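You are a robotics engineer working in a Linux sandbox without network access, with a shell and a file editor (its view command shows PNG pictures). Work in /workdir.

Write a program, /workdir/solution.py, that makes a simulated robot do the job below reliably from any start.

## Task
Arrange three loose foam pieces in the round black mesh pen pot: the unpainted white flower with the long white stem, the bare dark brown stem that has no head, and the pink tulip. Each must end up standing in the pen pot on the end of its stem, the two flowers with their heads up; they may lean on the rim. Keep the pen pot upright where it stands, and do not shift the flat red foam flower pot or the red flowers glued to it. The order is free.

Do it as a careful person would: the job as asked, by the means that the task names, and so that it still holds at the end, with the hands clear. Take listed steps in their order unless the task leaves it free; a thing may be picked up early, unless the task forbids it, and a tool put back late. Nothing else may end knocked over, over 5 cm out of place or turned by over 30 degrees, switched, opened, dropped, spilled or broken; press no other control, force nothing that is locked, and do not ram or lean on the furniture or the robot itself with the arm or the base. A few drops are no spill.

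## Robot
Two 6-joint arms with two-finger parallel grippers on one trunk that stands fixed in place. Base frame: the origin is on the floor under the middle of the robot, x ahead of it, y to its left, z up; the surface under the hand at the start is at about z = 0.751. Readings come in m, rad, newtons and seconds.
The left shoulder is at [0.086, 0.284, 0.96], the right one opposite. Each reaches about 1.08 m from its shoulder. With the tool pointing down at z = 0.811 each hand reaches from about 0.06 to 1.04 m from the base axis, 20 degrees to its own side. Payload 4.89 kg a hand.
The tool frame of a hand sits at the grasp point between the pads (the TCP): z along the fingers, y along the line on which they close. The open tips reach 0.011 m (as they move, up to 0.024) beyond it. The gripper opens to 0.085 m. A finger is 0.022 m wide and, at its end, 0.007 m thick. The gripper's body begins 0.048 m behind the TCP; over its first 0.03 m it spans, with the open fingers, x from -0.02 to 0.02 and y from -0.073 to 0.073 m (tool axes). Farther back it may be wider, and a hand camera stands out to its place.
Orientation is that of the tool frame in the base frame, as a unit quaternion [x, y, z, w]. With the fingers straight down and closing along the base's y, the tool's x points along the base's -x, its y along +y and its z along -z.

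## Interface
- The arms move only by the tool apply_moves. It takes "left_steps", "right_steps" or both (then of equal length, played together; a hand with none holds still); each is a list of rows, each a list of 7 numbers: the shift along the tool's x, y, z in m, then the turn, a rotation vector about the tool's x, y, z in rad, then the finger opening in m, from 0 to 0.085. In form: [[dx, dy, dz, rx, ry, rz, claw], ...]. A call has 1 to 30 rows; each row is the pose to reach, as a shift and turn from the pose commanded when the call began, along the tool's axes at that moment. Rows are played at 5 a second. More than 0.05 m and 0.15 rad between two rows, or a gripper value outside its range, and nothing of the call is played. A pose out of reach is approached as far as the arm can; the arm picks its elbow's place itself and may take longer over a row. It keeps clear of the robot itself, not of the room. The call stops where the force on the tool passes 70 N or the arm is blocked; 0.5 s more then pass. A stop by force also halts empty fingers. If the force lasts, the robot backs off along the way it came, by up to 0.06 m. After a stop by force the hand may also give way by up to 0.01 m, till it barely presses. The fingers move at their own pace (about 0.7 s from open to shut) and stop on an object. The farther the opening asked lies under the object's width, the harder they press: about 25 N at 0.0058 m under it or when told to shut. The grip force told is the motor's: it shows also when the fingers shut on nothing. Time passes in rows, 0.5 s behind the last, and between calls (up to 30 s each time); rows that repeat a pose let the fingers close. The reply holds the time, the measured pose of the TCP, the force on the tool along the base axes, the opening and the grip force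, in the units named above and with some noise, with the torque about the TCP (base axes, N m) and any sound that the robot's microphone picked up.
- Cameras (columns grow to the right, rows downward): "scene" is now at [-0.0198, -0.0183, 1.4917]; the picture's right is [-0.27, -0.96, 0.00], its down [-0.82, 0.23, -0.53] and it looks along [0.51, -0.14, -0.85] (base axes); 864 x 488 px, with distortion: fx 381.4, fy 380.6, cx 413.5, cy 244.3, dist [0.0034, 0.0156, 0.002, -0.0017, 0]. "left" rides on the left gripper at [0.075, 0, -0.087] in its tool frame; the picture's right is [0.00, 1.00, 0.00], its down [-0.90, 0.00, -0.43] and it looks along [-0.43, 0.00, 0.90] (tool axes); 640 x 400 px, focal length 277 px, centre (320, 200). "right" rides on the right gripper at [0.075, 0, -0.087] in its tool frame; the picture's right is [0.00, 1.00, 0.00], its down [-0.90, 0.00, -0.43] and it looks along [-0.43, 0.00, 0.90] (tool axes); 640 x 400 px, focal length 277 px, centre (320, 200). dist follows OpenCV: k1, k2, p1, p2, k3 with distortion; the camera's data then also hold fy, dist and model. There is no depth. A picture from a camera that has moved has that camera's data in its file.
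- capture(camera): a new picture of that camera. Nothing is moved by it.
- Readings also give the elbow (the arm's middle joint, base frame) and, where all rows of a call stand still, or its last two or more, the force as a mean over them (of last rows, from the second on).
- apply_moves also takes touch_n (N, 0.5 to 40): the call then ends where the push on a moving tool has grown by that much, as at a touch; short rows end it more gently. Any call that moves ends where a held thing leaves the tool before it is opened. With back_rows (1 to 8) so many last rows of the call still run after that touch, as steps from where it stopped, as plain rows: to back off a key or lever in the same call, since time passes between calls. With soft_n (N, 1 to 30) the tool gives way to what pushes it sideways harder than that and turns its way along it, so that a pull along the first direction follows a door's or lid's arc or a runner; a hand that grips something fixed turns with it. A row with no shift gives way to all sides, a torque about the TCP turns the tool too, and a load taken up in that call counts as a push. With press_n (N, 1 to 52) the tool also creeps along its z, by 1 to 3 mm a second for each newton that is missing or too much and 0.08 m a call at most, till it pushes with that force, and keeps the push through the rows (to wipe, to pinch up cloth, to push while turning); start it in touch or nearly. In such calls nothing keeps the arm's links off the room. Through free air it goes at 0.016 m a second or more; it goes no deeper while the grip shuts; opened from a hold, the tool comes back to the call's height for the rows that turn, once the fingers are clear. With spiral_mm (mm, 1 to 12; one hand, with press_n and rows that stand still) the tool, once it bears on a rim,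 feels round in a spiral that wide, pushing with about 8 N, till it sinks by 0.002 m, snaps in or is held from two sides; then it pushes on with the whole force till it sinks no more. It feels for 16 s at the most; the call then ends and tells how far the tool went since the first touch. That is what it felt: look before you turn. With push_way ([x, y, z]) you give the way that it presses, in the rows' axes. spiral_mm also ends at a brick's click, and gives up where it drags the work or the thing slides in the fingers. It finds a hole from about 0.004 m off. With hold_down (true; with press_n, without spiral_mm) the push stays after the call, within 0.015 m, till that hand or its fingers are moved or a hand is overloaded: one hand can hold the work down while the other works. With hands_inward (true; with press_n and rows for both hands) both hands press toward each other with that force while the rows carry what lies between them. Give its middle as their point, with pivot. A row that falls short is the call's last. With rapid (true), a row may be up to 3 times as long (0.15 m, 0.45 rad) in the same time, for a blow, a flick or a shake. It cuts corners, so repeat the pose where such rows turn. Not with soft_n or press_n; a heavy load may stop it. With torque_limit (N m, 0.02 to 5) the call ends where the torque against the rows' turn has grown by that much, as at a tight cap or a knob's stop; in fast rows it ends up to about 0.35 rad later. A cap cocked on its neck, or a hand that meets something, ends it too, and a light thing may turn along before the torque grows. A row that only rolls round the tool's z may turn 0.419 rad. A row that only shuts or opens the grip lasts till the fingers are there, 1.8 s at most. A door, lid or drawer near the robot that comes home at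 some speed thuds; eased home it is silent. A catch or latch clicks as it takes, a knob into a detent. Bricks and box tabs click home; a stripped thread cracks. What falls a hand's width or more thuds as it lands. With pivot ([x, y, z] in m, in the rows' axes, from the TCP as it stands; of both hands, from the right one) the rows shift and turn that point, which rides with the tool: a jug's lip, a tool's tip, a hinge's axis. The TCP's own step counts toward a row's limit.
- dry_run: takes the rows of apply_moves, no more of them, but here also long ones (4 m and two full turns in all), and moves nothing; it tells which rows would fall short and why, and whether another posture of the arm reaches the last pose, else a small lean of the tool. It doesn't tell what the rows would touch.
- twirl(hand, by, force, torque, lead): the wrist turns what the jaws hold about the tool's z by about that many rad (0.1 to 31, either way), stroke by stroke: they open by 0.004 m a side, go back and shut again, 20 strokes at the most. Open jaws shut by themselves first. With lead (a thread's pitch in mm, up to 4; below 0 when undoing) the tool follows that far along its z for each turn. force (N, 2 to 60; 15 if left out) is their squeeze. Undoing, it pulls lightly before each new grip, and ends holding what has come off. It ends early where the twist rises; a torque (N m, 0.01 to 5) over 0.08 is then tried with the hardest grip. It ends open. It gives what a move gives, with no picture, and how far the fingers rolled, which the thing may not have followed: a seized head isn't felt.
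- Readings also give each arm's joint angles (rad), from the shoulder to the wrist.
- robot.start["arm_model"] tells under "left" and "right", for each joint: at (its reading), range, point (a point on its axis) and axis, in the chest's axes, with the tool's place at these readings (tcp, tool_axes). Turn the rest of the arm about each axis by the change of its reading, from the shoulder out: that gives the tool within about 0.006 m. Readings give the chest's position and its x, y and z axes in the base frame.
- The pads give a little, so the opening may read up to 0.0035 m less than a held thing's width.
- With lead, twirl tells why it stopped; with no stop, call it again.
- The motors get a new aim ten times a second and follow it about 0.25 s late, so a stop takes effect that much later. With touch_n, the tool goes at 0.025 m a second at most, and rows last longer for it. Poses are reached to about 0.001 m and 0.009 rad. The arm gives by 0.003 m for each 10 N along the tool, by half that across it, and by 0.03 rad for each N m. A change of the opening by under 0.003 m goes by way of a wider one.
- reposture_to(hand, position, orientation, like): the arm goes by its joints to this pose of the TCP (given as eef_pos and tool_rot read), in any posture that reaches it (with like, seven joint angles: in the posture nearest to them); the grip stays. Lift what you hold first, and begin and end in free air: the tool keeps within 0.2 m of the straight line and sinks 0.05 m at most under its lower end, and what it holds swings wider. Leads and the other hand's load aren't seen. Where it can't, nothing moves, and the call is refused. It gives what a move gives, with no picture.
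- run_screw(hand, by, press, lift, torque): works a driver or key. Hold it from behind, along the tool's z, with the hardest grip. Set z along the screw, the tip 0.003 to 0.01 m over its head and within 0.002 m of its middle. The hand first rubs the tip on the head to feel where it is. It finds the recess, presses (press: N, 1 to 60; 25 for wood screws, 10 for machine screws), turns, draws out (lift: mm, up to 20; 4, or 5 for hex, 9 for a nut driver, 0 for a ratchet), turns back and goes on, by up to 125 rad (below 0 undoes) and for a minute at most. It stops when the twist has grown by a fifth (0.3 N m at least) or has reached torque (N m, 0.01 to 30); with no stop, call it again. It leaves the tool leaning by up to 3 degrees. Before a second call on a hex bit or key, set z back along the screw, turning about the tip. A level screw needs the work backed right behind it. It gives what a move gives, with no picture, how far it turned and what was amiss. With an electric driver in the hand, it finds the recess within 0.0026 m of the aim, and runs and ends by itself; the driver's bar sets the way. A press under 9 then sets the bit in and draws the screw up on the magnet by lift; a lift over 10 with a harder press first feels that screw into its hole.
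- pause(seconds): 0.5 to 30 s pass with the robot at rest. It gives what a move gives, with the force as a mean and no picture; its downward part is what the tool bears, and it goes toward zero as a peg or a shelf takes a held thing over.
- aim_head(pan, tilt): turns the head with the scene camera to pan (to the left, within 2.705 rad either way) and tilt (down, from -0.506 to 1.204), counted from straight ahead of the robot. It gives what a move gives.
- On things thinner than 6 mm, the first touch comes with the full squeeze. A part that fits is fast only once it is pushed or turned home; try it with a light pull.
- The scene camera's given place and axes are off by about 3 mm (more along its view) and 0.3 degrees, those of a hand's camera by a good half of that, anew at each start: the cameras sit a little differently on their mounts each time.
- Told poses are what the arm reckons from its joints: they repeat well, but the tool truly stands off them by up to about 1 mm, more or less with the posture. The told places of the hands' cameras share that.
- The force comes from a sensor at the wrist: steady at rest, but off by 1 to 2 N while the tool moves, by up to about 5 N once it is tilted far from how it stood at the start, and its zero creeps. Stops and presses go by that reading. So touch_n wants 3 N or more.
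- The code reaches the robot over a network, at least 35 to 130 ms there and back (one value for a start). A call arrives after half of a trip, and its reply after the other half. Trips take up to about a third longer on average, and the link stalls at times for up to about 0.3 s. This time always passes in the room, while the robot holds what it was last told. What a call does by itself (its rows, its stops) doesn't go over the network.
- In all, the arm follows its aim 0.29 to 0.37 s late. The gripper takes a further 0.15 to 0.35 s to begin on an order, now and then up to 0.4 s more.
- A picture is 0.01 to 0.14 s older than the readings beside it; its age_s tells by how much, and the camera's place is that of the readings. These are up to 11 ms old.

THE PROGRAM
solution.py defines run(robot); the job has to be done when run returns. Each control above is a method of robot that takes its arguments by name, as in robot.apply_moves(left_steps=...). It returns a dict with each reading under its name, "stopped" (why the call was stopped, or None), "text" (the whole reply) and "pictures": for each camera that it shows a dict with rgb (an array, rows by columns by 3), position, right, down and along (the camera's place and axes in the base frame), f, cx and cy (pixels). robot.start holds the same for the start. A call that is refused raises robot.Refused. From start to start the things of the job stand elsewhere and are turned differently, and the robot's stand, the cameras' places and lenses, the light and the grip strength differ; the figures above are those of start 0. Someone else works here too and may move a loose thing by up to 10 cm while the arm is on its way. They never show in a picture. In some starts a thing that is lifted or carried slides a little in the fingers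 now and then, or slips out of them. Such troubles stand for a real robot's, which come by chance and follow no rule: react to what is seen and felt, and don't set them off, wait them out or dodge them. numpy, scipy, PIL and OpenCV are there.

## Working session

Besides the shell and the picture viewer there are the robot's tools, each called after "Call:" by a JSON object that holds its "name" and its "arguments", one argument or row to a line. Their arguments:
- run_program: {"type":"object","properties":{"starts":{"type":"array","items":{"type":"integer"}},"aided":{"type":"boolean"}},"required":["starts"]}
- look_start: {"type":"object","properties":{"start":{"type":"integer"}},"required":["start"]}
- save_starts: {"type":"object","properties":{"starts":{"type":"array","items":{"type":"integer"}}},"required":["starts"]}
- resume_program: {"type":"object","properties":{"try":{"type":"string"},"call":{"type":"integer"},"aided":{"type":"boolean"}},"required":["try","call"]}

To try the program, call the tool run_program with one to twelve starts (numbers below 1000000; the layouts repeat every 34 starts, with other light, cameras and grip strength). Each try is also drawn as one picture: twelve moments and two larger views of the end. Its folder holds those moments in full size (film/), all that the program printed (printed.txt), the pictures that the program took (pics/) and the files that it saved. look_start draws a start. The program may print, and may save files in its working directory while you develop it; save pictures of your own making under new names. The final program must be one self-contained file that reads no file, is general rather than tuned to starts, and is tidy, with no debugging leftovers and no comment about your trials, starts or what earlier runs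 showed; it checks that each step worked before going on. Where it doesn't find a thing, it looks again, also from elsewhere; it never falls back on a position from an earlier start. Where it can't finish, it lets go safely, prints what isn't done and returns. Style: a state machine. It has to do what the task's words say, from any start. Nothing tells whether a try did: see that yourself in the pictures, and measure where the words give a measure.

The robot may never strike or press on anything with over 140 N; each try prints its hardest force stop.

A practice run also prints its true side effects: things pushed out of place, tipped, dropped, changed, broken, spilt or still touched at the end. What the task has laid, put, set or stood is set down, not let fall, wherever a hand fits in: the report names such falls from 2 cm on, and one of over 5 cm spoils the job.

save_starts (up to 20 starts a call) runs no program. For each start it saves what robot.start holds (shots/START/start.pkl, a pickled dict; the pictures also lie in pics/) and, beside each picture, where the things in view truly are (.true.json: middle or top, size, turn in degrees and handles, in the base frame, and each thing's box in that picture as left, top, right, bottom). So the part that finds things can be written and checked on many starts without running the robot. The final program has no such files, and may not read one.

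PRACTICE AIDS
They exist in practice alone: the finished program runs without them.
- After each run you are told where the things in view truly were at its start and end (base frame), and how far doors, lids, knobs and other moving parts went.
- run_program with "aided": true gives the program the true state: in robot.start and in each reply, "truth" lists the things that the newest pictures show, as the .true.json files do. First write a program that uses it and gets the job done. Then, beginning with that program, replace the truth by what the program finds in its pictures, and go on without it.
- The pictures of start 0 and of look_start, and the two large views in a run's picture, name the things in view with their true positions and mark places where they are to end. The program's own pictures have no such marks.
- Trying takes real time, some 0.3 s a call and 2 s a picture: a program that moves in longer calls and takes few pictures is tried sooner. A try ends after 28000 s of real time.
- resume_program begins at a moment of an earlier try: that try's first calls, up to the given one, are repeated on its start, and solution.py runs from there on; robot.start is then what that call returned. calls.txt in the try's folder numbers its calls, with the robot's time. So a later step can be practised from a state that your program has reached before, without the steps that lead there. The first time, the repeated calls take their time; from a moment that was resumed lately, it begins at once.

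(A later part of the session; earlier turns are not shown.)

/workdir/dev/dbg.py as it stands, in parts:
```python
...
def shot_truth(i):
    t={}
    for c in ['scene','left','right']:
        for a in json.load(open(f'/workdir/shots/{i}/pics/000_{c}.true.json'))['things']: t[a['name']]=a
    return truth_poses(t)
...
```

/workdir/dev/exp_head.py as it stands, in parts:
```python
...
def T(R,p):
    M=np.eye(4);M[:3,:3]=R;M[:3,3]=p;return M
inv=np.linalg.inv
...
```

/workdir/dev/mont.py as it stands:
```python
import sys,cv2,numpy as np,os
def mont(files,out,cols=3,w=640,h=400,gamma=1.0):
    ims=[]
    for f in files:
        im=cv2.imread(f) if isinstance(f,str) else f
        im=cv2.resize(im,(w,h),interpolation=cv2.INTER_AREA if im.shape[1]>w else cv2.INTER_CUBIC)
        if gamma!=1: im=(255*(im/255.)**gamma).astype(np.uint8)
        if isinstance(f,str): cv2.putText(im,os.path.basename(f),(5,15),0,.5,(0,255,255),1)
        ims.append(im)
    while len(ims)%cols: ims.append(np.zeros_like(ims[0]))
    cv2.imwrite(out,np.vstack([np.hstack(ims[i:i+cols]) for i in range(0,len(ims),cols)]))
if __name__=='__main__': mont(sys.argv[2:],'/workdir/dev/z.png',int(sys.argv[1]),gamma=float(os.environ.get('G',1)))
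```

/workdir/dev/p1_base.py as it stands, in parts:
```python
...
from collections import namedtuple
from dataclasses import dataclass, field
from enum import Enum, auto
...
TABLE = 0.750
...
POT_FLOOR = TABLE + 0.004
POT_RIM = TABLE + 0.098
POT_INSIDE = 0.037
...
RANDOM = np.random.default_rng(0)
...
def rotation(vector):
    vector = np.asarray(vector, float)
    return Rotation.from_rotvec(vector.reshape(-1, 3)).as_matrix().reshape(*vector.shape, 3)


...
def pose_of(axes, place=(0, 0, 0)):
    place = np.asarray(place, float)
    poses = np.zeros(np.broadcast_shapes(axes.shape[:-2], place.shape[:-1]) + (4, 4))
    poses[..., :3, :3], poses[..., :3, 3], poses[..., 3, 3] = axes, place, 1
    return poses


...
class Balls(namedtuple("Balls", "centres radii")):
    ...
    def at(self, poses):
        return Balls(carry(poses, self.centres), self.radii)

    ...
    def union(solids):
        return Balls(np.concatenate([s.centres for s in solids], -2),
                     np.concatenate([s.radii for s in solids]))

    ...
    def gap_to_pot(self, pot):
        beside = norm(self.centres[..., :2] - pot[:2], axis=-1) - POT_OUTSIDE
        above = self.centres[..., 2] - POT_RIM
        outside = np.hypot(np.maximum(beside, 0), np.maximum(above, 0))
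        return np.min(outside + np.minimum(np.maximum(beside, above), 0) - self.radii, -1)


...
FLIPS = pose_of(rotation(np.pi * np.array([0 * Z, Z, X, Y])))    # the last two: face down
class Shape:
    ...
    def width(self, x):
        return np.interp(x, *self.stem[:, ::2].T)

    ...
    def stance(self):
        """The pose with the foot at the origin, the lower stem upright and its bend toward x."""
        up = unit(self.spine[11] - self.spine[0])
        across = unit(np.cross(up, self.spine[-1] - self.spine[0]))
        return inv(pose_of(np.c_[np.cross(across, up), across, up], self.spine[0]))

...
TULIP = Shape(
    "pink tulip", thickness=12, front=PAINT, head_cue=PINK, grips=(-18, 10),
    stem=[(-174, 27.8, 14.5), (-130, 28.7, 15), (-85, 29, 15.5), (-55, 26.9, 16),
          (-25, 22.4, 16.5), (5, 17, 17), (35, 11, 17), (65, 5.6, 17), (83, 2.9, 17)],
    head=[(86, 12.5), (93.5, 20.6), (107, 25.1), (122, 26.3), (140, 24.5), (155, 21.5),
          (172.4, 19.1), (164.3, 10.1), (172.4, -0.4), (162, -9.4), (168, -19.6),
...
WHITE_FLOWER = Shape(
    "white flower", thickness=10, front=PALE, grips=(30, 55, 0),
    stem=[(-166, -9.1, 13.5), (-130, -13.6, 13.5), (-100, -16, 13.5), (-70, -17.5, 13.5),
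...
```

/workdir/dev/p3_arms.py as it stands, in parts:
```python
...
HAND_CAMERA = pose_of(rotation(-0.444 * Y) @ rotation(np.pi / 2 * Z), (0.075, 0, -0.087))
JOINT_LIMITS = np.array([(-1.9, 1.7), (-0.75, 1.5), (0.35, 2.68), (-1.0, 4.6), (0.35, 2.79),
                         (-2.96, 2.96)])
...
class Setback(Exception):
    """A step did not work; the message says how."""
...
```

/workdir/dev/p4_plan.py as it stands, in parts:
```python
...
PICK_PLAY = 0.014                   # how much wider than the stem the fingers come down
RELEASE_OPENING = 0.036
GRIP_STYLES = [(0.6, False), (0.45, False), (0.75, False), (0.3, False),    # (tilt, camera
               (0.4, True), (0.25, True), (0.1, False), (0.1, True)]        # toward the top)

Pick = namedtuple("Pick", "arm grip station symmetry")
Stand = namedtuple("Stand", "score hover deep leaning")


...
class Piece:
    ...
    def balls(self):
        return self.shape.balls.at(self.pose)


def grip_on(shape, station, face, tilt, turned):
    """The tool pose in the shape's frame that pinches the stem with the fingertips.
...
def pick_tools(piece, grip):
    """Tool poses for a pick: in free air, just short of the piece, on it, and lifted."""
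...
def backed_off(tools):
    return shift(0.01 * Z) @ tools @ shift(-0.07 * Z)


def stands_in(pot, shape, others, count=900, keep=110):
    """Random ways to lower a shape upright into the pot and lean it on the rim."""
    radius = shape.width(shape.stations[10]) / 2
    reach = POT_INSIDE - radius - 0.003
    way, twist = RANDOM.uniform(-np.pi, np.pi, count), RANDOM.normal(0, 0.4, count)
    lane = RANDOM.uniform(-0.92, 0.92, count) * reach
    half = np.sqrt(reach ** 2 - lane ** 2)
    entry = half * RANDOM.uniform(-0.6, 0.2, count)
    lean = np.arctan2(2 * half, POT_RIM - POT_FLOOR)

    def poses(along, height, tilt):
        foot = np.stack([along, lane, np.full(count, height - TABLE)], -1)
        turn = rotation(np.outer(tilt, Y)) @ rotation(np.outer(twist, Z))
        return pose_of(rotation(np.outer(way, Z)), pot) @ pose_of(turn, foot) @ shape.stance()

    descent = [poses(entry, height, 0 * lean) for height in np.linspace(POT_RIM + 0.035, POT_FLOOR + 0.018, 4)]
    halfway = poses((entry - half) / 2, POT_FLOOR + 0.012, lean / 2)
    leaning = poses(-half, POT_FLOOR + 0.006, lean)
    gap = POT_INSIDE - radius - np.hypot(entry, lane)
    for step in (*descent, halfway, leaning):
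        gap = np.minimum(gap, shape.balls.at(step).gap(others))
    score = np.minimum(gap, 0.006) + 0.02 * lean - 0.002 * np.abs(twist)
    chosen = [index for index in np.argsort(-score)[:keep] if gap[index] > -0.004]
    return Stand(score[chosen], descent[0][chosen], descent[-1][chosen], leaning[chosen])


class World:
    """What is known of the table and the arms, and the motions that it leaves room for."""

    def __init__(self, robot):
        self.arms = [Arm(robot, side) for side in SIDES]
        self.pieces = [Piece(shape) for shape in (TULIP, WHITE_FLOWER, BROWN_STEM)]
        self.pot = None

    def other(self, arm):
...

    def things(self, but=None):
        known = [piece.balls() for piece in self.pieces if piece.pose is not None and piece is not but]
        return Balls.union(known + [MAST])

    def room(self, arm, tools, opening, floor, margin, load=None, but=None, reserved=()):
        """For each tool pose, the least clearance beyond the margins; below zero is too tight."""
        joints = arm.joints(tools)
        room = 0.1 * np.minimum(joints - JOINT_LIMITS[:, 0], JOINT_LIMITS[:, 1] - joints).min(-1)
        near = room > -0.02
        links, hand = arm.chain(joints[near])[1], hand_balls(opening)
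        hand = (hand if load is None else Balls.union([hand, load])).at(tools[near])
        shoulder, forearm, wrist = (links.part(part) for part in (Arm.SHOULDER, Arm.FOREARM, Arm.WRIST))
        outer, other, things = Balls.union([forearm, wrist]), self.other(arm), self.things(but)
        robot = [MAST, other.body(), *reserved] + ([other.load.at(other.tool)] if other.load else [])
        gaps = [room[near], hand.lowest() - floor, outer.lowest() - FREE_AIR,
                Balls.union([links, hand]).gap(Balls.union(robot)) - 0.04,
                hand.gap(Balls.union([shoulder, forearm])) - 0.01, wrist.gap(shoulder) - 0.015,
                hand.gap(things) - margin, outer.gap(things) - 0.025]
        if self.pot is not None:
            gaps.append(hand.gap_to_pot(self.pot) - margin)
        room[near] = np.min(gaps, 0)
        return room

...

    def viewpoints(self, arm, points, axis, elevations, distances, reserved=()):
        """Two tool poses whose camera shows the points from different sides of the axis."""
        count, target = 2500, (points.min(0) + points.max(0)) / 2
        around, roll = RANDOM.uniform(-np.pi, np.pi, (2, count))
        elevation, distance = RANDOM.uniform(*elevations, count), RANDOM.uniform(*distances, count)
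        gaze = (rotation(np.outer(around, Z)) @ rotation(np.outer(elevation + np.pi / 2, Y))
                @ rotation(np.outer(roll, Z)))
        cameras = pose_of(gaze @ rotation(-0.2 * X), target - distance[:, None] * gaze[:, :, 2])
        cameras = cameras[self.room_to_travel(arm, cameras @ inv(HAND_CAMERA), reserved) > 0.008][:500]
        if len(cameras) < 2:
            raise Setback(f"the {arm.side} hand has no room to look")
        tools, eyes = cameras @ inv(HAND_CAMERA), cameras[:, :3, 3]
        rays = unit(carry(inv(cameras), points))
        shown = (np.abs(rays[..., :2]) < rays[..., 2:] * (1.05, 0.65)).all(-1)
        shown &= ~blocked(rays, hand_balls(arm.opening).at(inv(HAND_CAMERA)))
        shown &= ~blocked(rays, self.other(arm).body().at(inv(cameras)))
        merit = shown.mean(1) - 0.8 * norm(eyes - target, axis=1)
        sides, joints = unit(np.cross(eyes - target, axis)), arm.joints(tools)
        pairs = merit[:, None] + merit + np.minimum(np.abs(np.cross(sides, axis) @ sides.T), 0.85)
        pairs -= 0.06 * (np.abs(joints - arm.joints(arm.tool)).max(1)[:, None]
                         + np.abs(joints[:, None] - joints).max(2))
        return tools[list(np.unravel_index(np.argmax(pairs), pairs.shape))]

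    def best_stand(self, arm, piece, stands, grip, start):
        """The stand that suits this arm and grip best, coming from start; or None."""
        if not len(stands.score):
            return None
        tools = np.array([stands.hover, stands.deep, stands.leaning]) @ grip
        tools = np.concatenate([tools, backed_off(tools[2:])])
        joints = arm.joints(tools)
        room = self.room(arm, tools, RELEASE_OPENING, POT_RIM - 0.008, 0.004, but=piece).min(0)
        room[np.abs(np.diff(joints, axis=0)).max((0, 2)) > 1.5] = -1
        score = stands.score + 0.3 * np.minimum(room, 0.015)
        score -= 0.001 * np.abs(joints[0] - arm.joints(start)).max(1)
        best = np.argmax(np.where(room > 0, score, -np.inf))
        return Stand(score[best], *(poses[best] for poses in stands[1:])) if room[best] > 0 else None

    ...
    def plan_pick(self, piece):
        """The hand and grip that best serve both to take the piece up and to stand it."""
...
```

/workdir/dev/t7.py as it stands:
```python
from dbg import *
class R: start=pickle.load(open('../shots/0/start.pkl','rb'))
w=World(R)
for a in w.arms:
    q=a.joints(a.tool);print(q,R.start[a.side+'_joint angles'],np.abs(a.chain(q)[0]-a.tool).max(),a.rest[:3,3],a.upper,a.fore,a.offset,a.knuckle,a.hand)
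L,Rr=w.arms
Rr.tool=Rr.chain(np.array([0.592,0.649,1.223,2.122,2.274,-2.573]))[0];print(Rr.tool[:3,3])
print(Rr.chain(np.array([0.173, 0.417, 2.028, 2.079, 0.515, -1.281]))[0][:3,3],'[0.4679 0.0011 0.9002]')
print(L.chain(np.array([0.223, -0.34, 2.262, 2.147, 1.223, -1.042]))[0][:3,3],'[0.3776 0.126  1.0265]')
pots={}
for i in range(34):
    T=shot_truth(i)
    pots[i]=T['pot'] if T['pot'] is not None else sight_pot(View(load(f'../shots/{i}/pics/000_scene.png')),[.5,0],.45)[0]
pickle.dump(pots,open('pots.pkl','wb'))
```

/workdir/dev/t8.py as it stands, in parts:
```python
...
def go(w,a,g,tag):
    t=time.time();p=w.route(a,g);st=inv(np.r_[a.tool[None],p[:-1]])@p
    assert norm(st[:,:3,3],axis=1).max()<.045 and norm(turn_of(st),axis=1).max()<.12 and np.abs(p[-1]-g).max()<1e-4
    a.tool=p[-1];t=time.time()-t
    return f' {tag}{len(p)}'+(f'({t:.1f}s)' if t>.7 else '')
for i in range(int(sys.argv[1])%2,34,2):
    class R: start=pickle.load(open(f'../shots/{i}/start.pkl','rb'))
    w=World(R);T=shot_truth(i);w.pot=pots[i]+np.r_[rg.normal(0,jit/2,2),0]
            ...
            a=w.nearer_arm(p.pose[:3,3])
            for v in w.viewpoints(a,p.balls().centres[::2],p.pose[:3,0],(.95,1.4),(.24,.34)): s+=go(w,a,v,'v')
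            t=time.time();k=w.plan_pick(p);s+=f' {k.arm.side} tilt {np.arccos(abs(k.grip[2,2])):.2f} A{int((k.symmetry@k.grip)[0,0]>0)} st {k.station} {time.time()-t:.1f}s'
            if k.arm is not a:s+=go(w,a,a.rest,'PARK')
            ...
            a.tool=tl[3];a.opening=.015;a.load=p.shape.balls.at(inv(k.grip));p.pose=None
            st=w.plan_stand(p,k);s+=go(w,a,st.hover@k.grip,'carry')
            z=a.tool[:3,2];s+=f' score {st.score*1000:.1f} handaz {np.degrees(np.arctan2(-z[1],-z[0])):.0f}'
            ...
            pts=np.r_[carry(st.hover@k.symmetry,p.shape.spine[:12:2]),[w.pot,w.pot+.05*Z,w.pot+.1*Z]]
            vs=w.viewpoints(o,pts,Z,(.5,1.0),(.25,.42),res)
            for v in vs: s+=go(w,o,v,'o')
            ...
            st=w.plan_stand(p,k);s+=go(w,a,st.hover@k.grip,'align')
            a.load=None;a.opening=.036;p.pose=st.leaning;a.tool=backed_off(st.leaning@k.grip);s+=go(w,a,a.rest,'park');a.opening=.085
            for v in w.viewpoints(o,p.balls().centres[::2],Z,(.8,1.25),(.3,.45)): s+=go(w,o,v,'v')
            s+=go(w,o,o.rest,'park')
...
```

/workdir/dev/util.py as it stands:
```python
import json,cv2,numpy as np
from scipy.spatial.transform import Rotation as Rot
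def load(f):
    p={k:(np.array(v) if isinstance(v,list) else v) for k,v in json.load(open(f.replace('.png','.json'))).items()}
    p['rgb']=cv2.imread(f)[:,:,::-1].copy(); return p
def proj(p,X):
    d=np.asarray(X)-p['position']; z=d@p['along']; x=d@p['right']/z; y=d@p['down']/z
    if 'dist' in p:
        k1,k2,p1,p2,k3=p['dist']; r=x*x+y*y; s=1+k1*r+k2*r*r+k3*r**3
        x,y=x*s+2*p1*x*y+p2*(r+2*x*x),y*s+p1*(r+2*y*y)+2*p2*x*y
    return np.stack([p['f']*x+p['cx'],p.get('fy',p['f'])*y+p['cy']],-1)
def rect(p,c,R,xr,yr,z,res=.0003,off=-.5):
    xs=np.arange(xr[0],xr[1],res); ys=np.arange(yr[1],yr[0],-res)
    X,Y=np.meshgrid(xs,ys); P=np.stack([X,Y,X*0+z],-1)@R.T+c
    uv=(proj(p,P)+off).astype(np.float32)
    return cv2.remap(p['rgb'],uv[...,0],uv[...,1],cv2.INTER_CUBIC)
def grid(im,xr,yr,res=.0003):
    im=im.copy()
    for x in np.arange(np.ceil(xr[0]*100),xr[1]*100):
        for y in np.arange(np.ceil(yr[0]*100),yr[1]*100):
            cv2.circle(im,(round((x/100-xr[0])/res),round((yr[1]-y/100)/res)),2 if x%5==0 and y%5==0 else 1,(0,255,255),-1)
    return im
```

```bash
cd /workdir/dev; sed -i 's|self.knuckle, self.hand = norm(points\[6\].*|self.knuckle, self.hand = np.abs(model["axis"][5:] @ (model["tcp"] - points[5]))|' p3_arms.py; sed -i '/^pots={}/,$d' t7.py; python3 t7.py
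export OMP_NUM_THREADS=1 OPENBLAS_NUM_THREADS=1; timeout 550 python3 t8.py 0 0 > a.txt 2>&1 & timeout 550 python3 t8.py 1 0 > b.txt 2>&1; wait; head -32 a.txt; grep -hE "FAIL|Error" a.txt b.txt | head -40
```

```text
[-0.187  0.251  1.68   1.931  1.571 -0.187] [-0.188, 0.251, 0.0, 1.681, 1.932, 1.571, -0.188] 1.4658666822893813e-16 [0.478 0.694 1.054] 0.42499478139221575 0.39195989506525847 0.13397455 0.10002302999999996 0.24207054
[0.249 0.088 1.598 1.686 1.571 0.249] [0.25, 0.087, 0.0, 1.599, 1.688, 1.571, 0.25] 2.220446049250313e-16 [ 0.479 -0.693  1.054] 0.4250193033894542 0.392068947160631 0.13404006999999998 0.10004790000000002 0.24206073
[ 0.715 -0.007  1.028]
[0.468 0.001 0.901] [0.4679 0.0011 0.9002]
[0.377 0.126 1.026] [0.3776 0.126  1.0265]
0 pot [0.358 0.102]  park9 park14
   pink  v20 v13 left tilt 0.40 A1 st -0.018 0.1s appr23 carry15 score 19.0 handaz 60 o17 o14 az [-82. -20.] d [0.27 0.26] align2 park14 v18 v6 park19 0.8s
   white v11 v10 right tilt 0.60 A0 st 0.03 0.2s appr20 carry16 score 14.6 handaz -101 o13 o8 az [78. 18.] d [0.25 0.25] align1 park27 v12 v5 park24 0.8s
   brown v8 v11 left tilt 0.75 A0 st 0.08 0.2s appr14 carry20 score 8.9 handaz -97 FAIL the right hand has no room to look 0.6s
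2 pot [0.497 0.22 ]  park12 park14
   pink  v19 v15 left tilt 0.40 A1 st -0.018 0.1s appr24 carry17 score 18.9 handaz 82 o20 o8 az [ -76. -135.] d [0.27 0.26] align1 park12 v4 v9 park20 0.5s
   white v13 v12 right tilt 0.60 A0 st 0.03 0.2s appr19 carry26 score 13.1 handaz -91 o10 o7 az [69.  0.] d [0.26 0.25] align3 park24 v4 v6 park15 0.7s
   brown v13 v38 FAIL no grip serves both to take it and to stand it 0.5s
4 pot [0.457 0.089]  park13 park14
   pink  v20 v12 right tilt 0.60 A0 st -0.018 0.1s appr10 carry20 score 19.0 handaz -63 o14 o13 az [138.  74.] d [0.26 0.26] align1 park24 v6 v8 park14 0.6s
   white v11 v10 right tilt 0.60 A0 st 0.03 0.2s appr19 carry17 score 17.4 handaz -65 o13 o9 az [ 105. -180.] d [0.24 0.25] align1 park31 v4 v10 park17 0.7s
   brown v15 v10 left tilt 0.60 A0 st 0.06 0.2s appr41 carry19 score 8.0 handaz 102 o17 o14 az [-120.  -51.] d [0.25 0.26] align3 park17 v7 v8 park19 0.8s
6 pot [0.425 0.083]  park11 park12
   pink  v15 v11 right tilt 0.60 A0 st -0.018 0.1s appr46 carry19 score 19.0 handaz -53 o14 o17 az [150.  86.] d [0.28 0.25] align3 park27 v4 v17 park13 0.7s
   white v13 v11 right tilt 0.60 A0 st 0.03 0.2s appr13 carry19 score 16.9 handaz -58 o14 o17 az [134.  70.] d [0.27 0.27] align3 park29 v10 v6 park18 0.9s
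   brown v18 v18 left tilt 0.45 A0 st 0.06 0.2s appr7 carry23 score 7.4 handaz 3 o17 o18 az [-124.  -58.] d [0.27 0.3 ] align1 park33 v8 v12 park18 1.3s
8 pot [0.311 0.057]  park8 park15
   pink  v19 v11 left tilt 0.40 A1 st -0.018 0.1s appr15 carry15 score 18.9 handaz 52 o17 o13 az [-109.  -50.] d [0.25 0.26] align3 park15 v11 v10 park21 0.6s
   white v10 v11 FAIL no grip serves both to take it and to stand it 0.2s
   brown v9 v12 left tilt 0.75 A0 st 0.06 0.2s appr13 carry18 score 9.9 handaz -130 o14 o9 az [-74. -10.] d [0.38 0.33] align1 park21 v2 v9 park20 1.0s
10 pot [0.529 0.068]  park13 park11
   pink  v16 v11 right tilt 0.60 A0 st -0.018 0.1s appr40 carry20 score 18.9 handaz -60 o13 o14 az [129.  66.] d [0.25 0.25] align1 park24 v4 v5 park13 0.6s
   white v10 v16 right tilt 0.60 A0 st 0.03 0.1s appr22 carry28 score 16.9 handaz -113 o13 o13 az [128.  60.] d [0.27 0.25] align2 park26 v5 v6 park17 0.7s
   brown v16 v16 left tilt 0.60 A0 st 0.06 0.2s appr29 carry27 score 8.3 handaz 89 o17 o7 az [ -96. -163.] d [0.25 0.27] align2 park29 v3 v13 park16 0.7s
12 pot [0.325 0.093]  park14 park8
   pink  v14 v10 right tilt 0.60 A0 st -0.018 0.1s appr40 carry18 score 19.1 handaz -28 o12 o25 az [ 85. 163.] d [0.33 0.25] align1 park28 v4 v6 park14 0.7s
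   white v17 v11 right tilt 0.60 A0 st 0.03 0.2s appr16 carry30 score 14.9 handaz -63 o15 o17 az [ 34. 103.] d [0.26 0.26] align1 park32 v5 v5 park23 0.9s
   brown v28 v12 FAIL no grip serves both to take it and to stand it 0.5s
14 pot [0.408 0.161]  park12 park15
   pink  v16 v11 right tilt 0.60 A0 st -0.018 0.1s appr40 carry19 score 19.0 handaz -42 o12 o14 az [109. 174.] d [0.27 0.26] align1 park26 v12 v9 park15 0.6s
   white v9 v10 right tilt 0.60 A0 st 0.03 0.2s appr15 carry35 score 14.6 handaz -73 o12 o20 az [98. 26.] d [0.27 0.29] align1 park29 v10 v8 park30 1.0s
   brown v9 v16 left tilt 0.60 A0 st 0.06 0.2s appr10 carry17 score 14.2 handaz -44 o20 o15 az [-149.  -90.] d [0.28 0.29] align1 park25 v5 v7 park21 0.9s
   brown v8 v11 left tilt 0.75 A0 st 0.08 0.2s appr14 carry20 score 8.9 handaz -97 FAIL the right hand has no room to look 0.6s
   brown v13 v38 FAIL no grip serves both to take it and to stand it 0.5s
   white v10 v11 FAIL no grip serves both to take it and to stand it 0.2s
   brown v28 v12 FAIL no grip serves both to take it and to stand it 0.5s
   brown v10 v11 left tilt 0.60 A0 st 0.06 0.2s appr8 carry23 score 5.9 handaz 63 o15 o8 az [ -39. -102.] d [0.27 0.26] FAIL there is no way into the pot with this grip 0.7s
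   brown v18 v22 left tilt 0.45 A0 st 0.06 0.3s FAIL the left arm has no clear way 1.6s
   brown v10 v17 FAIL no grip serves both to take it and to stand it 0.4s
   white v12 v11 FAIL no grip serves both to take it and to stand it 0.2s
   brown v12 v12 FAIL no grip serves both to take it and to stand it 0.3s
```

```bash
cd /workdir/dev; awk '/^[0-9]/{h=$0} /FAIL/{print h, $0}' a.txt b.txt | cut -c1-110; cat > t9.py <<'E'
from dbg import *
src=open('p4_plan.py').read().replace("room[near] = np.min(gaps, 0)","room[near] = np.min(gaps, 0);self.gaps=np.array(gaps);self.q=joints")
exec(src)
pots=pickle.load(open('pots.pkl','rb'))
for i in range(34):
    class R: start=pickle.load(open(f'../shots/{i}/start.pkl','rb'))
    w=World(R);T=shot_truth(i);w.pot=pots[i]
    for a in w.arms:a.tool=a.rest
    for p in w.pieces:p.pose=T[p.shape]
    s=f'{i} pot {w.pot[:2]}'
    for p in w.pieces[1:]:
        shape=p.shape;s+=f' {shape.name[:5]} {p.pose[:2,3]} {np.degrees(np.arctan2(p.pose[1,0],p.pose[0,0])):.0f} '
        for arm in w.arms:
          for sy in shape.symmetries:
            s+=' '+arm.side[0]
            for style in GRIP_STYLES:
                grip=sy@grip_on(shape,shape.grips[0],sy[2,2],*style)
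                r=w.room(arm,pick_tools(p,grip),.028,TABLE-.02,.008,but=p).min()
                jm=np.minimum(w.q-JOINT_LIMITS[:,0],JOINT_LIMITS[:,1]-w.q).min(0)
                s+='.' if r>0 else (str(jm.argmin()) if jm.min()<0 else 'jfcrswtop'[w.gaps.min(1).argmin()])
    print(s)
E
python3 t9.py
```

```text
0 pot [0.358 0.102]  park9 park14    brown v8 v11 left tilt 0.75 A0 st 0.08 0.2s appr14 carry20 score 8.9 hand
2 pot [0.497 0.22 ]  park12 park14    brown v13 v38 FAIL no grip serves both to take it and to stand it 0.5s
8 pot [0.311 0.057]  park8 park15    white v10 v11 FAIL no grip serves both to take it and to stand it 0.2s
12 pot [0.325 0.093]  park14 park8    brown v28 v12 FAIL no grip serves both to take it and to stand it 0.5s
1 pot [0.414 0.008]  park12 park13    brown v10 v11 left tilt 0.60 A0 st 0.06 0.2s appr8 carry23 score 5.9 han
5 pot [0.509 0.066]  park12 park12    brown v18 v22 left tilt 0.45 A0 st 0.06 0.3s FAIL the left arm has no cl
7 pot [0.279 0.072]  park14 park10    brown v10 v17 FAIL no grip serves both to take it and to stand it 0.4s
19 pot [0.431 0.145]  park8 park15    white v12 v11 FAIL no grip serves both to take it and to stand it 0.2s
19 pot [0.431 0.145]  park8 park15    brown v12 v12 FAIL no grip serves both to take it and to stand it 0.3s
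0 pot [0.358 0.102] white [ 0.502 -0.309] 84  l..c..... r..s..... brown [0.439 0.358] -2  l........ l22122222 r22222222 rrrrrrrrr
1 pot [0.414 0.008] white [ 0.398 -0.238] -46  l2.2...rr r........ brown [0.37 0.2 ] -19  l....5... l22252252 r........ rrrrrrrrr
2 pot [0.497 0.22 ] white [ 0.466 -0.215] -53  l222.55.5 r........ brown [0.391 0.153] -94  l..s..... lpppppppp rc.c..... rrprppppp
3 pot [0.445 0.111] white [ 0.44  -0.326] -56  l222222.5 r........ brown [0.439 0.489] -137  l2222225. l........ rrrrrrr22 r22222222
4 pot [0.457 0.089] white [ 0.414 -0.244] 96  lc.c..... r..s..... brown [0.472 0.295] 40  l........ l..c..... r22222222 r5555rr5r
5 pot [0.509 0.066] white [ 0.422 -0.194] -50  l2.2.55.5 r........ brown [0.439 0.183] -165  lc.c..... l........ rrrrrrr.. r2.2.....
6 pot [0.425 0.083] white [ 0.34  -0.177] 95  lc.c..... r..s..... brown [0.446 0.183] 3  l....55.5 lc.c...pp r........ rrrrrrrpp
7 pot [0.279 0.072] white [ 0.342 -0.351] -84  l222222rr r.r.22222 brown [0.296 0.34 ] -70  l......22 l22222222 r.rcrrrrr r222222rr
8 pot [0.311 0.057] white [ 0.342 -0.272] -134  lrrrrrrrr r22122222 brown [0.398 0.549] 50  l....55.5 l22222222 r22222222 r5552r222
9 pot [0.346 0.032] white [ 0.405 -0.207] 75  l..c..... r..t..... brown [0.429 0.212] 55  l........ lp.p.pp.p r222.55.5 rc.c.pp.p
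10 pot [0.529 0.068] white [ 0.441 -0.34 ] -89  l222222.. r........ brown [0.379 0.302] 51  l........ l........ r222222rr r5555rr5r
11 pot [ 0.369 -0.084] white [ 0.4   -0.304] -142  lrrrrrrrr r22222222 brown [0.415 0.242] -46  l........ l222222.. r........ rrrrrrrrr
12 pot [0.325 0.093] white [ 0.391 -0.361] -60  l22222222 r........ brown [0.429 0.168] -101  lpppppppp l........ rppcppppp r2.2.....
13 pot [ 0.31  -0.005] white [ 0.41  -0.352] 71  l..c..... r..s..... brown [0.351 0.262] -120  l........ l........ r5555rr5r r222r2rrr
14 pot [0.408 0.161] white [ 0.462 -0.352] -112  l22222222 r........ brown [0.382 0.452] 103  l........ l..s..... r22222222 r..crrrrr
15 pot [0.403 0.085] white [ 0.538 -0.266] 84  l..c..... r..s..... brown [0.359 0.263] 66  l........ l..s..... r222r25r5 rcrcrrrrr
16 pot [0.448 0.129] white [ 0.375 -0.004] 2  lt.t.tt.. rt.t.tt.. brown [0.363 0.484] -111  l22222222 l........ r5555rr5r r22222222
17 pot [0.406 0.049] white [ 0.401 -0.227] 90  lc.c..... r..s..... brown [0.427 0.275] -9  l........ l2225225. r........ rrrrrrrrr
18 pot [0.332 0.04 ] white [ 0.403 -0.43 ] 94  lcrcrrrrr r........ brown [0.372 0.232] -145  l..c..... l........ rrrrrrrrr r2.2.55.5
19 pot [0.431 0.145] white [ 0.284 -0.206] -97  lrrrrrrrr r22222222 brown [0.303 0.311] -96  l..s...22 l22222222 rrrcrrrrr r22222rrr
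20 pot [0.435 0.204] white [ 0.432 -0.408] 83  lc.c..... r..s..... brown [0.376 0.47 ] 7  l........ l11122222 r22222222 rrrrrr222
21 pot [ 0.46  -0.147] white [ 0.372 -0.391] -63  l22222222 r........ brown [0.377 0.137] -3  l....55.5 l2.2..... r........ rrrrrrrrr
22 pot [0.514 0.221] white [ 0.367 -0.243] 118  l5555rr5r r........ brown [0.326 0.299] 75  l...2.222 l..s...22 r222225r5 rrrcrrrrr
23 pot [ 0.381 -0.001] white [ 0.42  -0.381] 153  lrrrrrrrr r2222225. brown [0.439 0.408] 91  l........ l..s..... r22222222 r..c.....
24 pot [0.575 0.149] white [ 0.498 -0.279] -88  l222222.. r........ brown [0.597 0.358] -102  lp.p.pp.p l........ rc.c.pp.p r22222222
25 pot [0.501 0.1  ] white [ 0.35  -0.362] -82  l222222rr r...2.222 brown [0.418 0.299] -124  l........ l........ r5555rr5r r222222..
26 pot [0.381 0.064] white [ 0.403 -0.216] -156  lrrrrrrrr r22222... brown [0.453 0.402] 58  l........ l........ r22222222 r5555rr5r
27 pot [0.293 0.125] white [ 0.438 -0.192] -70  l2.2..... r........ brown [0.349 0.367] -170  l11121222 l....55.5 rrrrrrrrr r222222rr
28 pot [0.524 0.108] white [ 0.418 -0.119] 9  l....t... r....55.5 brown [0.429 0.485] 13  l........ l22122222 r22222222 rrrr2r222
29 pot [0.465 0.178] white [ 0.361 -0.111] -139  lrrrrrrrr r222.2... brown [0.348 0.349] 45  l........ l22222222 r22222222 r5555rr5r
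30 pot [0.444 0.122] white [ 0.38  -0.119] 155  lrrc.r... r..c..... brown [0.383 0.538] 128  l........ l........ r22222222 r22222222
31 pot [0.283 0.015] white [ 0.452 -0.034] -96  l.t.ttttt r.t.ttttt brown [0.396 0.446] 30  l....55.5 l22222222 r22222222 rrrrrrrrr
32 pot [0.341 0.114] white [ 0.47  -0.291] -123  l222rrr.. r..2..... brown [0.452 0.435] 71  l........ l........ r22222222 rcrcrrrrr
33 pot [ 0.446 -0.044] white [ 0.485 -0.391] -42  l22222222 r........ brown [0.386 0.232] 79  l........ l........ r222r.rrr rc.c.....
```

```bash
cd /workdir/dev; python3 - <<'E'
s=open('p3_arms.py').read()
s=s.replace("(0.35, 2.68)","(0.35, 2.72)")
open('p3_arms.py','w').write(s)
s=open('p1_base.py').read()
s=s.replace("grips=(30, 55, 0)","grips=(30, 55, -5)")
open('p1_base.py','w').write(s)
s=open('p4_plan.py').read()
s=s.replace('''Stand = namedtuple("Stand", "score hover deep leaning")
''','''Stand = namedtuple("Stand", "score way hover deep leaning")
Plan = namedtuple("Plan", "score pick stand")
NO_PLAN = Plan(-0.05, None, None)
''')
a=s.index("def stands_in");b=s.index("class World")
s=s[:a]+'''def stands_in(pot, shape, others, toward=0.0, within=np.pi, count=1000):
    """Random ways to lower a shape upright into the pot and lean it on the rim.

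    Each follows a chord of the pot: the foot goes to one end, the stem leans on the other.
    """
    radius = shape.width(shape.stations[10]) / 2
    reach = POT_INSIDE - radius - 0.003
    way, twist = toward + RANDOM.uniform(-within, within, count), RANDOM.normal(0, 0.4, count)
    lane = RANDOM.uniform(-0.92, 0.92, count) * reach
    half = np.sqrt(reach ** 2 - lane ** 2)
    entry = half * RANDOM.uniform(-0.6, 0.2, count)
    lean = np.arctan2(2 * half, POT_RIM - POT_FLOOR)

    def poses(along, height, tilt):
        foot = np.stack([along, lane, np.full(count, height - TABLE)], -1)
        turn = rotation(np.outer(tilt, Y)) @ rotation(np.outer(twist, Z))
        return pose_of(rotation(np.outer(way, Z)), pot) @ pose_of(turn, foot) @ shape.stance()

    descent = [poses(entry, height, 0 * lean)
               for height in np.linspace(POT_RIM + 0.035, POT_FLOOR + 0.018, 4)]
    halfway = poses((entry - half) / 2, POT_FLOOR + 0.012, lean / 2)
    leaning = poses(-half, POT_FLOOR + 0.006, lean)
    gap = POT_INSIDE - radius - np.hypot(entry, lane)
    for step in (leaning, halfway, *descent):
        free = gap > -0.003
        gap[free] = np.minimum(gap[free], shape.balls.at(step[free]).gap(others))
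    score = 1.5 * np.minimum(gap, 0.005) + 0.02 * lean - 0.002 * np.abs(twist)
    chosen = [index for index in np.argsort(-score)[:count // 5] if gap[index] > -0.003]
    return Stand(*(column[chosen] for column in (score, way, descent[0], descent[-1], leaning)))


@contextmanager
def supposing(pieces):
    """Poses that are given to the pieces inside this block are taken back after it."""
    poses = [piece.pose for piece in pieces]
    try:
        yield
    finally:
        for piece, pose in zip(pieces, poses):
            piece.pose = pose


'''+s[b:]
s=s.replace("Balls.union(robot)) - 0.04","Balls.union(robot)) - 0.03")
s=s.replace("def viewpoints(self, arm, points, axis, elevations, distances, reserved=()):","def viewpoints(self, arm, points, axis, elevations, reserved=()):")
s=s.replace("elevation, distance = RANDOM.uniform(*elevations, count), RANDOM.uniform(*distances, count)","elevation, distance = RANDOM.uniform(*elevations, count), 0.24 + RANDOM.exponential(0.08, count)")
a=s.index("    def best_stand")
s=s[:a]+'''    def best_stand(self, piece, pick, stands):
        """The one of the stands that suits this arm and grip best, or None."""
        arm = pick.arm
        poses = np.array([stands.hover, stands.deep, stands.leaning]) @ pick.symmetry
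        tools = np.concatenate([poses @ pick.grip, backed_off(poses[2:] @ pick.grip)])
        joints = arm.joints(tools)
        room = self.room(arm, tools, RELEASE_OPENING, POT_RIM - 0.008, 0.004, but=piece).min(0)
        usable = (room > 0) & (np.ptp(joints, axis=0).max(1) < 1.5)
        if not usable.any():
            return None
        from_own_side = tools[0, :, 1, 2] * arm.mirror[1]
        score = stands.score + 0.3 * np.minimum(room, 0.015) + 0.005 * from_own_side
        best = np.argmax(np.where(usable, score, -np.inf))
        return Stand(score[best], stands.way[best], *poses[:, best])

    def plan_stand(self, piece, pick, toward):
        """Where in the pot the piece goes as it sits in the fingers, leaning about that way."""
        for within, count in ((0.2, 1000), (np.pi, 3000)):
            stands = stands_in(self.pot, piece.shape, self.things(but=piece), toward, within, count)
            stand = self.best_stand(piece, pick, stands)
            if stand:
                return stand
        raise Setback("there is no way into the pot with this grip")

    def picks(self, piece, stations, styles):
        """The ways to take the piece up that there is room for, as (merit, pick), best first."""
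        shape, found = piece.shape, []
        ways = [(0.001 * (rank + 2 * place), symmetry @ grip_on(shape, station, face, *style),
                 station, symmetry)
                for symmetry, face, (place, station), (rank, style)
                in product(shape.symmetries, (1, -1), enumerate(stations), enumerate(styles))]
        tools = np.stack([pick_tools(piece, grip) for _, grip, _, _ in ways], 1)
        opening = shape.width(stations[0]) + PICK_PLAY
        for arm in self.arms:
            room = self.room(arm, tools, opening, TABLE - 0.02, 0.008, but=piece).min(0)
            usable = (room > 0) & (np.ptp(arm.joints(tools), axis=0).max(1) < 1.5)
            stretch = norm(backed_off(tools[2])[:, :3, 3] - arm.base * arm.mirror, axis=1)
            merit = 0.3 * np.minimum(room, 0.015) - 0.01 * stretch
            merit += RANDOM.normal(0, 0.0007 * piece.setbacks, len(ways))
            found += [(merit[index] - ways[index][0], Pick(arm, *ways[index][1:]))
                      for index in np.flatnonzero(usable)]
        return sorted(found, key=lambda entry: -entry[0])

    def best_plan(self, piece, picks, **sampling):
        stands = stands_in(self.pot, piece.shape, self.things(but=piece), **sampling)
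        best = NO_PLAN
        for number, (merit, pick) in enumerate(picks):
            if best.pick and number >= 10:
                break
            stand = self.best_stand(piece, pick, stands)
            if stand and merit + stand.score > best.score:
                best = Plan(merit + stand.score, pick, stand)
        return best

    def plan(self, piece):
        """How to take and stand the piece so that the pieces after it find room too."""
        later = [other for other in self.pieces
                 if other is not piece and other.pose is not None and not other.standing]
        picks = self.picks(piece, piece.shape.grips, GRIP_STYLES)
        plans = [self.best_plan(piece, picks, toward=way, within=np.pi / 12, count=250)
                 for way in np.linspace(0, 2 * np.pi, 12, endpoint=False)]

        def outlook(plan):
            total = plan.score
            with supposing(self.pieces):
                piece.pose = plan.stand.leaning
                for other in later:
                    plan = self.best_plan(other, self.picks(other, other.shape.grips, GRIP_STYLES))
                    total += plan.score
                    other.pose = plan.stand.leaning if plan.pick else other.pose
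            return total

        plans = sorted((plan for plan in plans if plan.pick), key=lambda plan: -plan.score)
        return max(plans[:7], key=outlook, default=NO_PLAN)

    def plan_shift(self, piece, is_bare):
        """A pick for a piece that lies awkwardly, and a handier pose on the bare table for it."""
        shape, count = piece.shape, 600
        face = FLIPS[0 if piece.pose[2, 2] > 0 else 2]
        moves = np.c_[RANDOM.uniform((0, -0.2), (0.15, 0.2), (count, 2)), np.zeros(count)]
        places = np.r_[piece.pose[:2, 3], TABLE + shape.thickness / 2] + sorted(moves, key=norm)
        poses = pose_of(rotation(np.outer(RANDOM.uniform(-np.pi, np.pi, count), Z)), places) @ face
        laid = shape.balls.at(poses)
        poses = poses[is_bare(laid.centres) & (laid.gap_to_pot(self.pot) > 0.05)
                      & (laid.gap(self.things(but=piece)) > 0.03)]
        picks = self.picks(piece, sorted(shape.stations[3:-1:2], key=abs), UPRIGHT_STYLES)
        for pose in poses[:60]:
            with supposing([piece]):
                piece.pose = pose
                movers = [pick for _, pick in picks if self.room(
                    pick.arm, pick_tools(piece, pick.grip), RELEASE_OPENING, TABLE - 0.02, 0.008,
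                    but=piece).min() > 0.003]
                onward = self.picks(piece, shape.grips[:1], GRIP_STYLES[:1]) if movers else []
                if onward and self.best_plan(piece, onward).pick:
                    return movers[0], pose
        raise Setback("it lies where neither hand can take it")


'''
s=s.replace("# toward the top)\n","# toward the top)\nUPRIGHT_STYLES = [(0.0, False), (0.0, True)]\n")
open('p4_plan.py','w').write(s)
s=open('p1_base.py').read()
s=s.replace("from dataclasses","from contextlib import contextmanager\nfrom dataclasses")
open('p1_base.py','w').write(s)
s=open('t8.py').read()
s=s.replace(",(.24,.34)","").replace(",(.25,.42)","").replace(",(.3,.45)","")
s=s.replace("t=time.time();k=w.plan_pick(p);","""t=time.time();pl=w.plan(p)
            if not pl.pick:
                k,pp=w.plan_shift(p,lambda c:c[...,0].max(-1)<T[TULIP][0,3]-.12);s+=f' SHIFT {k.arm.side} {k.station:.2f} {pp[:2,3]-p.pose[:2,3]}'
                a.tool=a.rest;a=k.arm;a.tool=pick_tools(p,k.grip)[3];p.pose=pp;g=pick_tools(p,k.grip)[3];p.pose=None;a.load=p.shape.balls.at(inv(k.grip));s+=go(w,a,g,'mv');a.load=None;p.pose=pp;pl=w.plan(p)
            k=pl.pick;""")
s=s.replace("w.plan_stand(p,k)","w.plan_stand(p,k,pl.stand.way)")
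open('t8.py','w').write(s)
E
grep -n "k=pl.pick" t8.py | cut -c1-80
export OMP_NUM_THREADS=1 OPENBLAS_NUM_THREADS=1; timeout 550 python3 t8.py 0 0 > a.txt 2>&1 & timeout 550 python3 t8.py 1 0 > b.txt 2>&1; wait; head -12 a.txt; wc -l a.txt b.txt;  awk '/^[0-9]/{h=$1} /FAIL|SHIFT|Error/{print h, $0}' a.txt b.txt | cut -c1-200
```

```text
24:            k=pl.pick;s+=f' {k.arm.side} tilt {np.arccos(abs(k.grip[2,2])):.2
0 pot [0.358 0.102]  park9 park14
   pink  v17 v12 left tilt 0.40 A1 st -0.018 2.9s appr17 carry16 score 26.1 handaz 60 o18 o9 az [-66.  -5.] d [0.24 0.25] align1 park14 v8 v7 park21 3.5s
   white v11 v11 right tilt 0.60 A0 st 0.03 2.1s appr10 carry15 score 23.0 handaz -98 o14 o11 az [89. 29.] d [0.23 0.23] align3 park25 v7 v7 park29 2.9s
   brown v9 v11 left tilt 0.75 A0 st 0.06 2.0s appr17 carry17 score 13.7 handaz -121 o15 o11 az [-86. -23.] d [0.43 0.29] align1 park18 v7 v7 park22 2.8s
2 pot [0.497 0.22 ]  park12 park14
   pink  v19 v14 left tilt 0.40 A1 st -0.018 2.2s appr24 carry17 score 26.8 handaz 87 o21 o7 az [ -82. -146.] d [0.24 0.24] align1 park12 v8 v6 park22 2.8s
   white v12 v14 right tilt 0.60 A0 st 0.03 1.5s appr18 carry25 score 22.0 handaz -104 o12 o6 az [93. 22.] d [0.23 0.24] align2 park26 v9 v6 park20 2.0s
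   brown v14 v16 FAIL it lies where neither hand can take it 0.3s
4 pot [0.457 0.089]  park13 park14
   pink  v16 v11 right tilt 0.60 A0 st -0.018 2.4s appr45 carry22 score 26.1 handaz -77 o13 o9 az [130.  71.] d [0.25 0.24] align2 park20 v4 v7 park18 3.2s
   white v11 v10 right tilt 0.60 A0 st 0.03 2.5s appr21 carry18 score 23.7 handaz -54 o13 o7 az [111.  56.] d [0.24 0.24] align1 park33 v10 v11 park16 3.2s
   brown v8 v12 left tilt 0.75 A0 st 0.06 1.8s appr13 carry27 score 20.3 handaz 81 o18 o9 az [-107.  -47.] d [0.24 0.26] align2 park28 v12 v5 park22 2.3s
   68 a.txt
   68 b.txt
  136 total
2    brown v14 v16 FAIL it lies where neither hand can take it 0.3s
6    brown v21 v17 SHIFT left -0.06 [ 0.028 -0.004] mv10 left tilt 0.60 A0 st 0.06 1.7s appr29 carry44(0.9s) score 21.5 handaz 99 o18 o8 az [ -91. -158.] d [0.24 0.25] align1 park19 v4 v10 park18 3.1s
12    brown v13 v17 left tilt 0.60 A0 st 0.06 1.2s appr21 FAIL the left arm has no clear way 2.7s
19    white v12 v10 SHIFT right 0.00 [ 0.015 -0.009] mv30 right tilt 0.45 A0 st 0.03 2.0s appr5 carry16 score 22.2 handaz -104 o15 o7 az [72.  7.] d [0.23 0.24] align1 park25 v4 v10 park27 2.6s
31    brown v17 v12 left tilt 0.60 A0 st 0.06 1.7s appr13 carry19 score 10.8 handaz -71 o32(0.9s) FAIL the right arm has no clear way 3.9s
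```

```bash
cd /workdir/dev; python3 - <<'E'
s=open('p4_plan.py').read()
s=s.replace('''        plans = sorted((plan for plan in plans if plan.pick), key=lambda plan: -plan.score)
        return max(plans[:7], key=outlook, default=NO_PLAN)''','''        return max((plan for plan in plans if plan.pick), key=outlook, default=NO_PLAN)''')
s=s.replace('''        later = [other for other in self.pieces
                 if other is not piece and other.pose is not None and not other.standing]''','''        later = [other for other in self.waiting() if other is not piece and other.pose is not None]''')
s=s.replace('''    def things(self, but=None):''','''    def waiting(self):
        """The pieces still to stand; first those that leaning flowers would overhang."""
        return sorted((piece for piece in self.pieces if not piece.standing), key=lambda piece: (
            0.2 if piece.pose is None else min(norm(piece.pose[:3, 3] - self.pot), 0.2)))

    def things(self, but=None):''')
open('p4_plan.py','w').write(s)
s=open('t8.py').read()
s=s.replace("    for p in w.pieces:\n        s='   '","    for p in w.waiting():\n        s='   '").replace("p.pose=st.leaning;","p.pose=st.leaning;p.standing=True;")
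open('t8.py','w').write(s)
E
export OMP_NUM_THREADS=1 OPENBLAS_NUM_THREADS=1; (timeout 280 python3 t8.py 0 0; timeout 280 python3 t8.py 2 0.03) > a.txt 2>&1 & (timeout 280 python3 t8.py 1 0; timeout 280 python3 t8.py 3 0.03) > b.txt 2>&1; wait;  wc -l a.txt b.txt;  awk '/^[0-9]/{h=FNR" "$1} /FAIL|SHIFT|Error/{print h, $0}' a.txt b.txt | cut -c1-200; grep -ho "score [0-9.-]*" a.txt b.txt | sort -k2 -n | head -12 | tr '\n' ' '
```

```text
  136 a.txt
  136 b.txt
  272 total
45 22    brown v9 v18 left tilt 0.60 A0 st 0.06 0.4s appr15 carry20 score 13.1 handaz -93 o15 FAIL the right arm has no clear way 2.1s
37 19    white v12 v12 SHIFT right 0.00 [0.004 0.017] mv5 right tilt 0.60 A0 st 0.03 0.7s appr6 carry27 score 23.3 handaz -105 o12 o7 az [134.  70.] d [0.25 0.24] align1 park26 v4 v6 park15 1.5s
105 19    white v12 v14 SHIFT right -0.02 [0.013 0.002] mv38 right tilt 0.60 A0 st 0.03 0.9s appr6 carry16 score 23.5 handaz -78 o11 o7 az [81. 20.] d [0.25 0.25] align1 park29 v5 v8 park15 1.6s
score 9.9 score 11.7 score 12.9 score 13.0 score 13.1 score 13.4 score 13.4 score 13.7 score 13.7 score 13.8 score 13.8 score 13.9 
```

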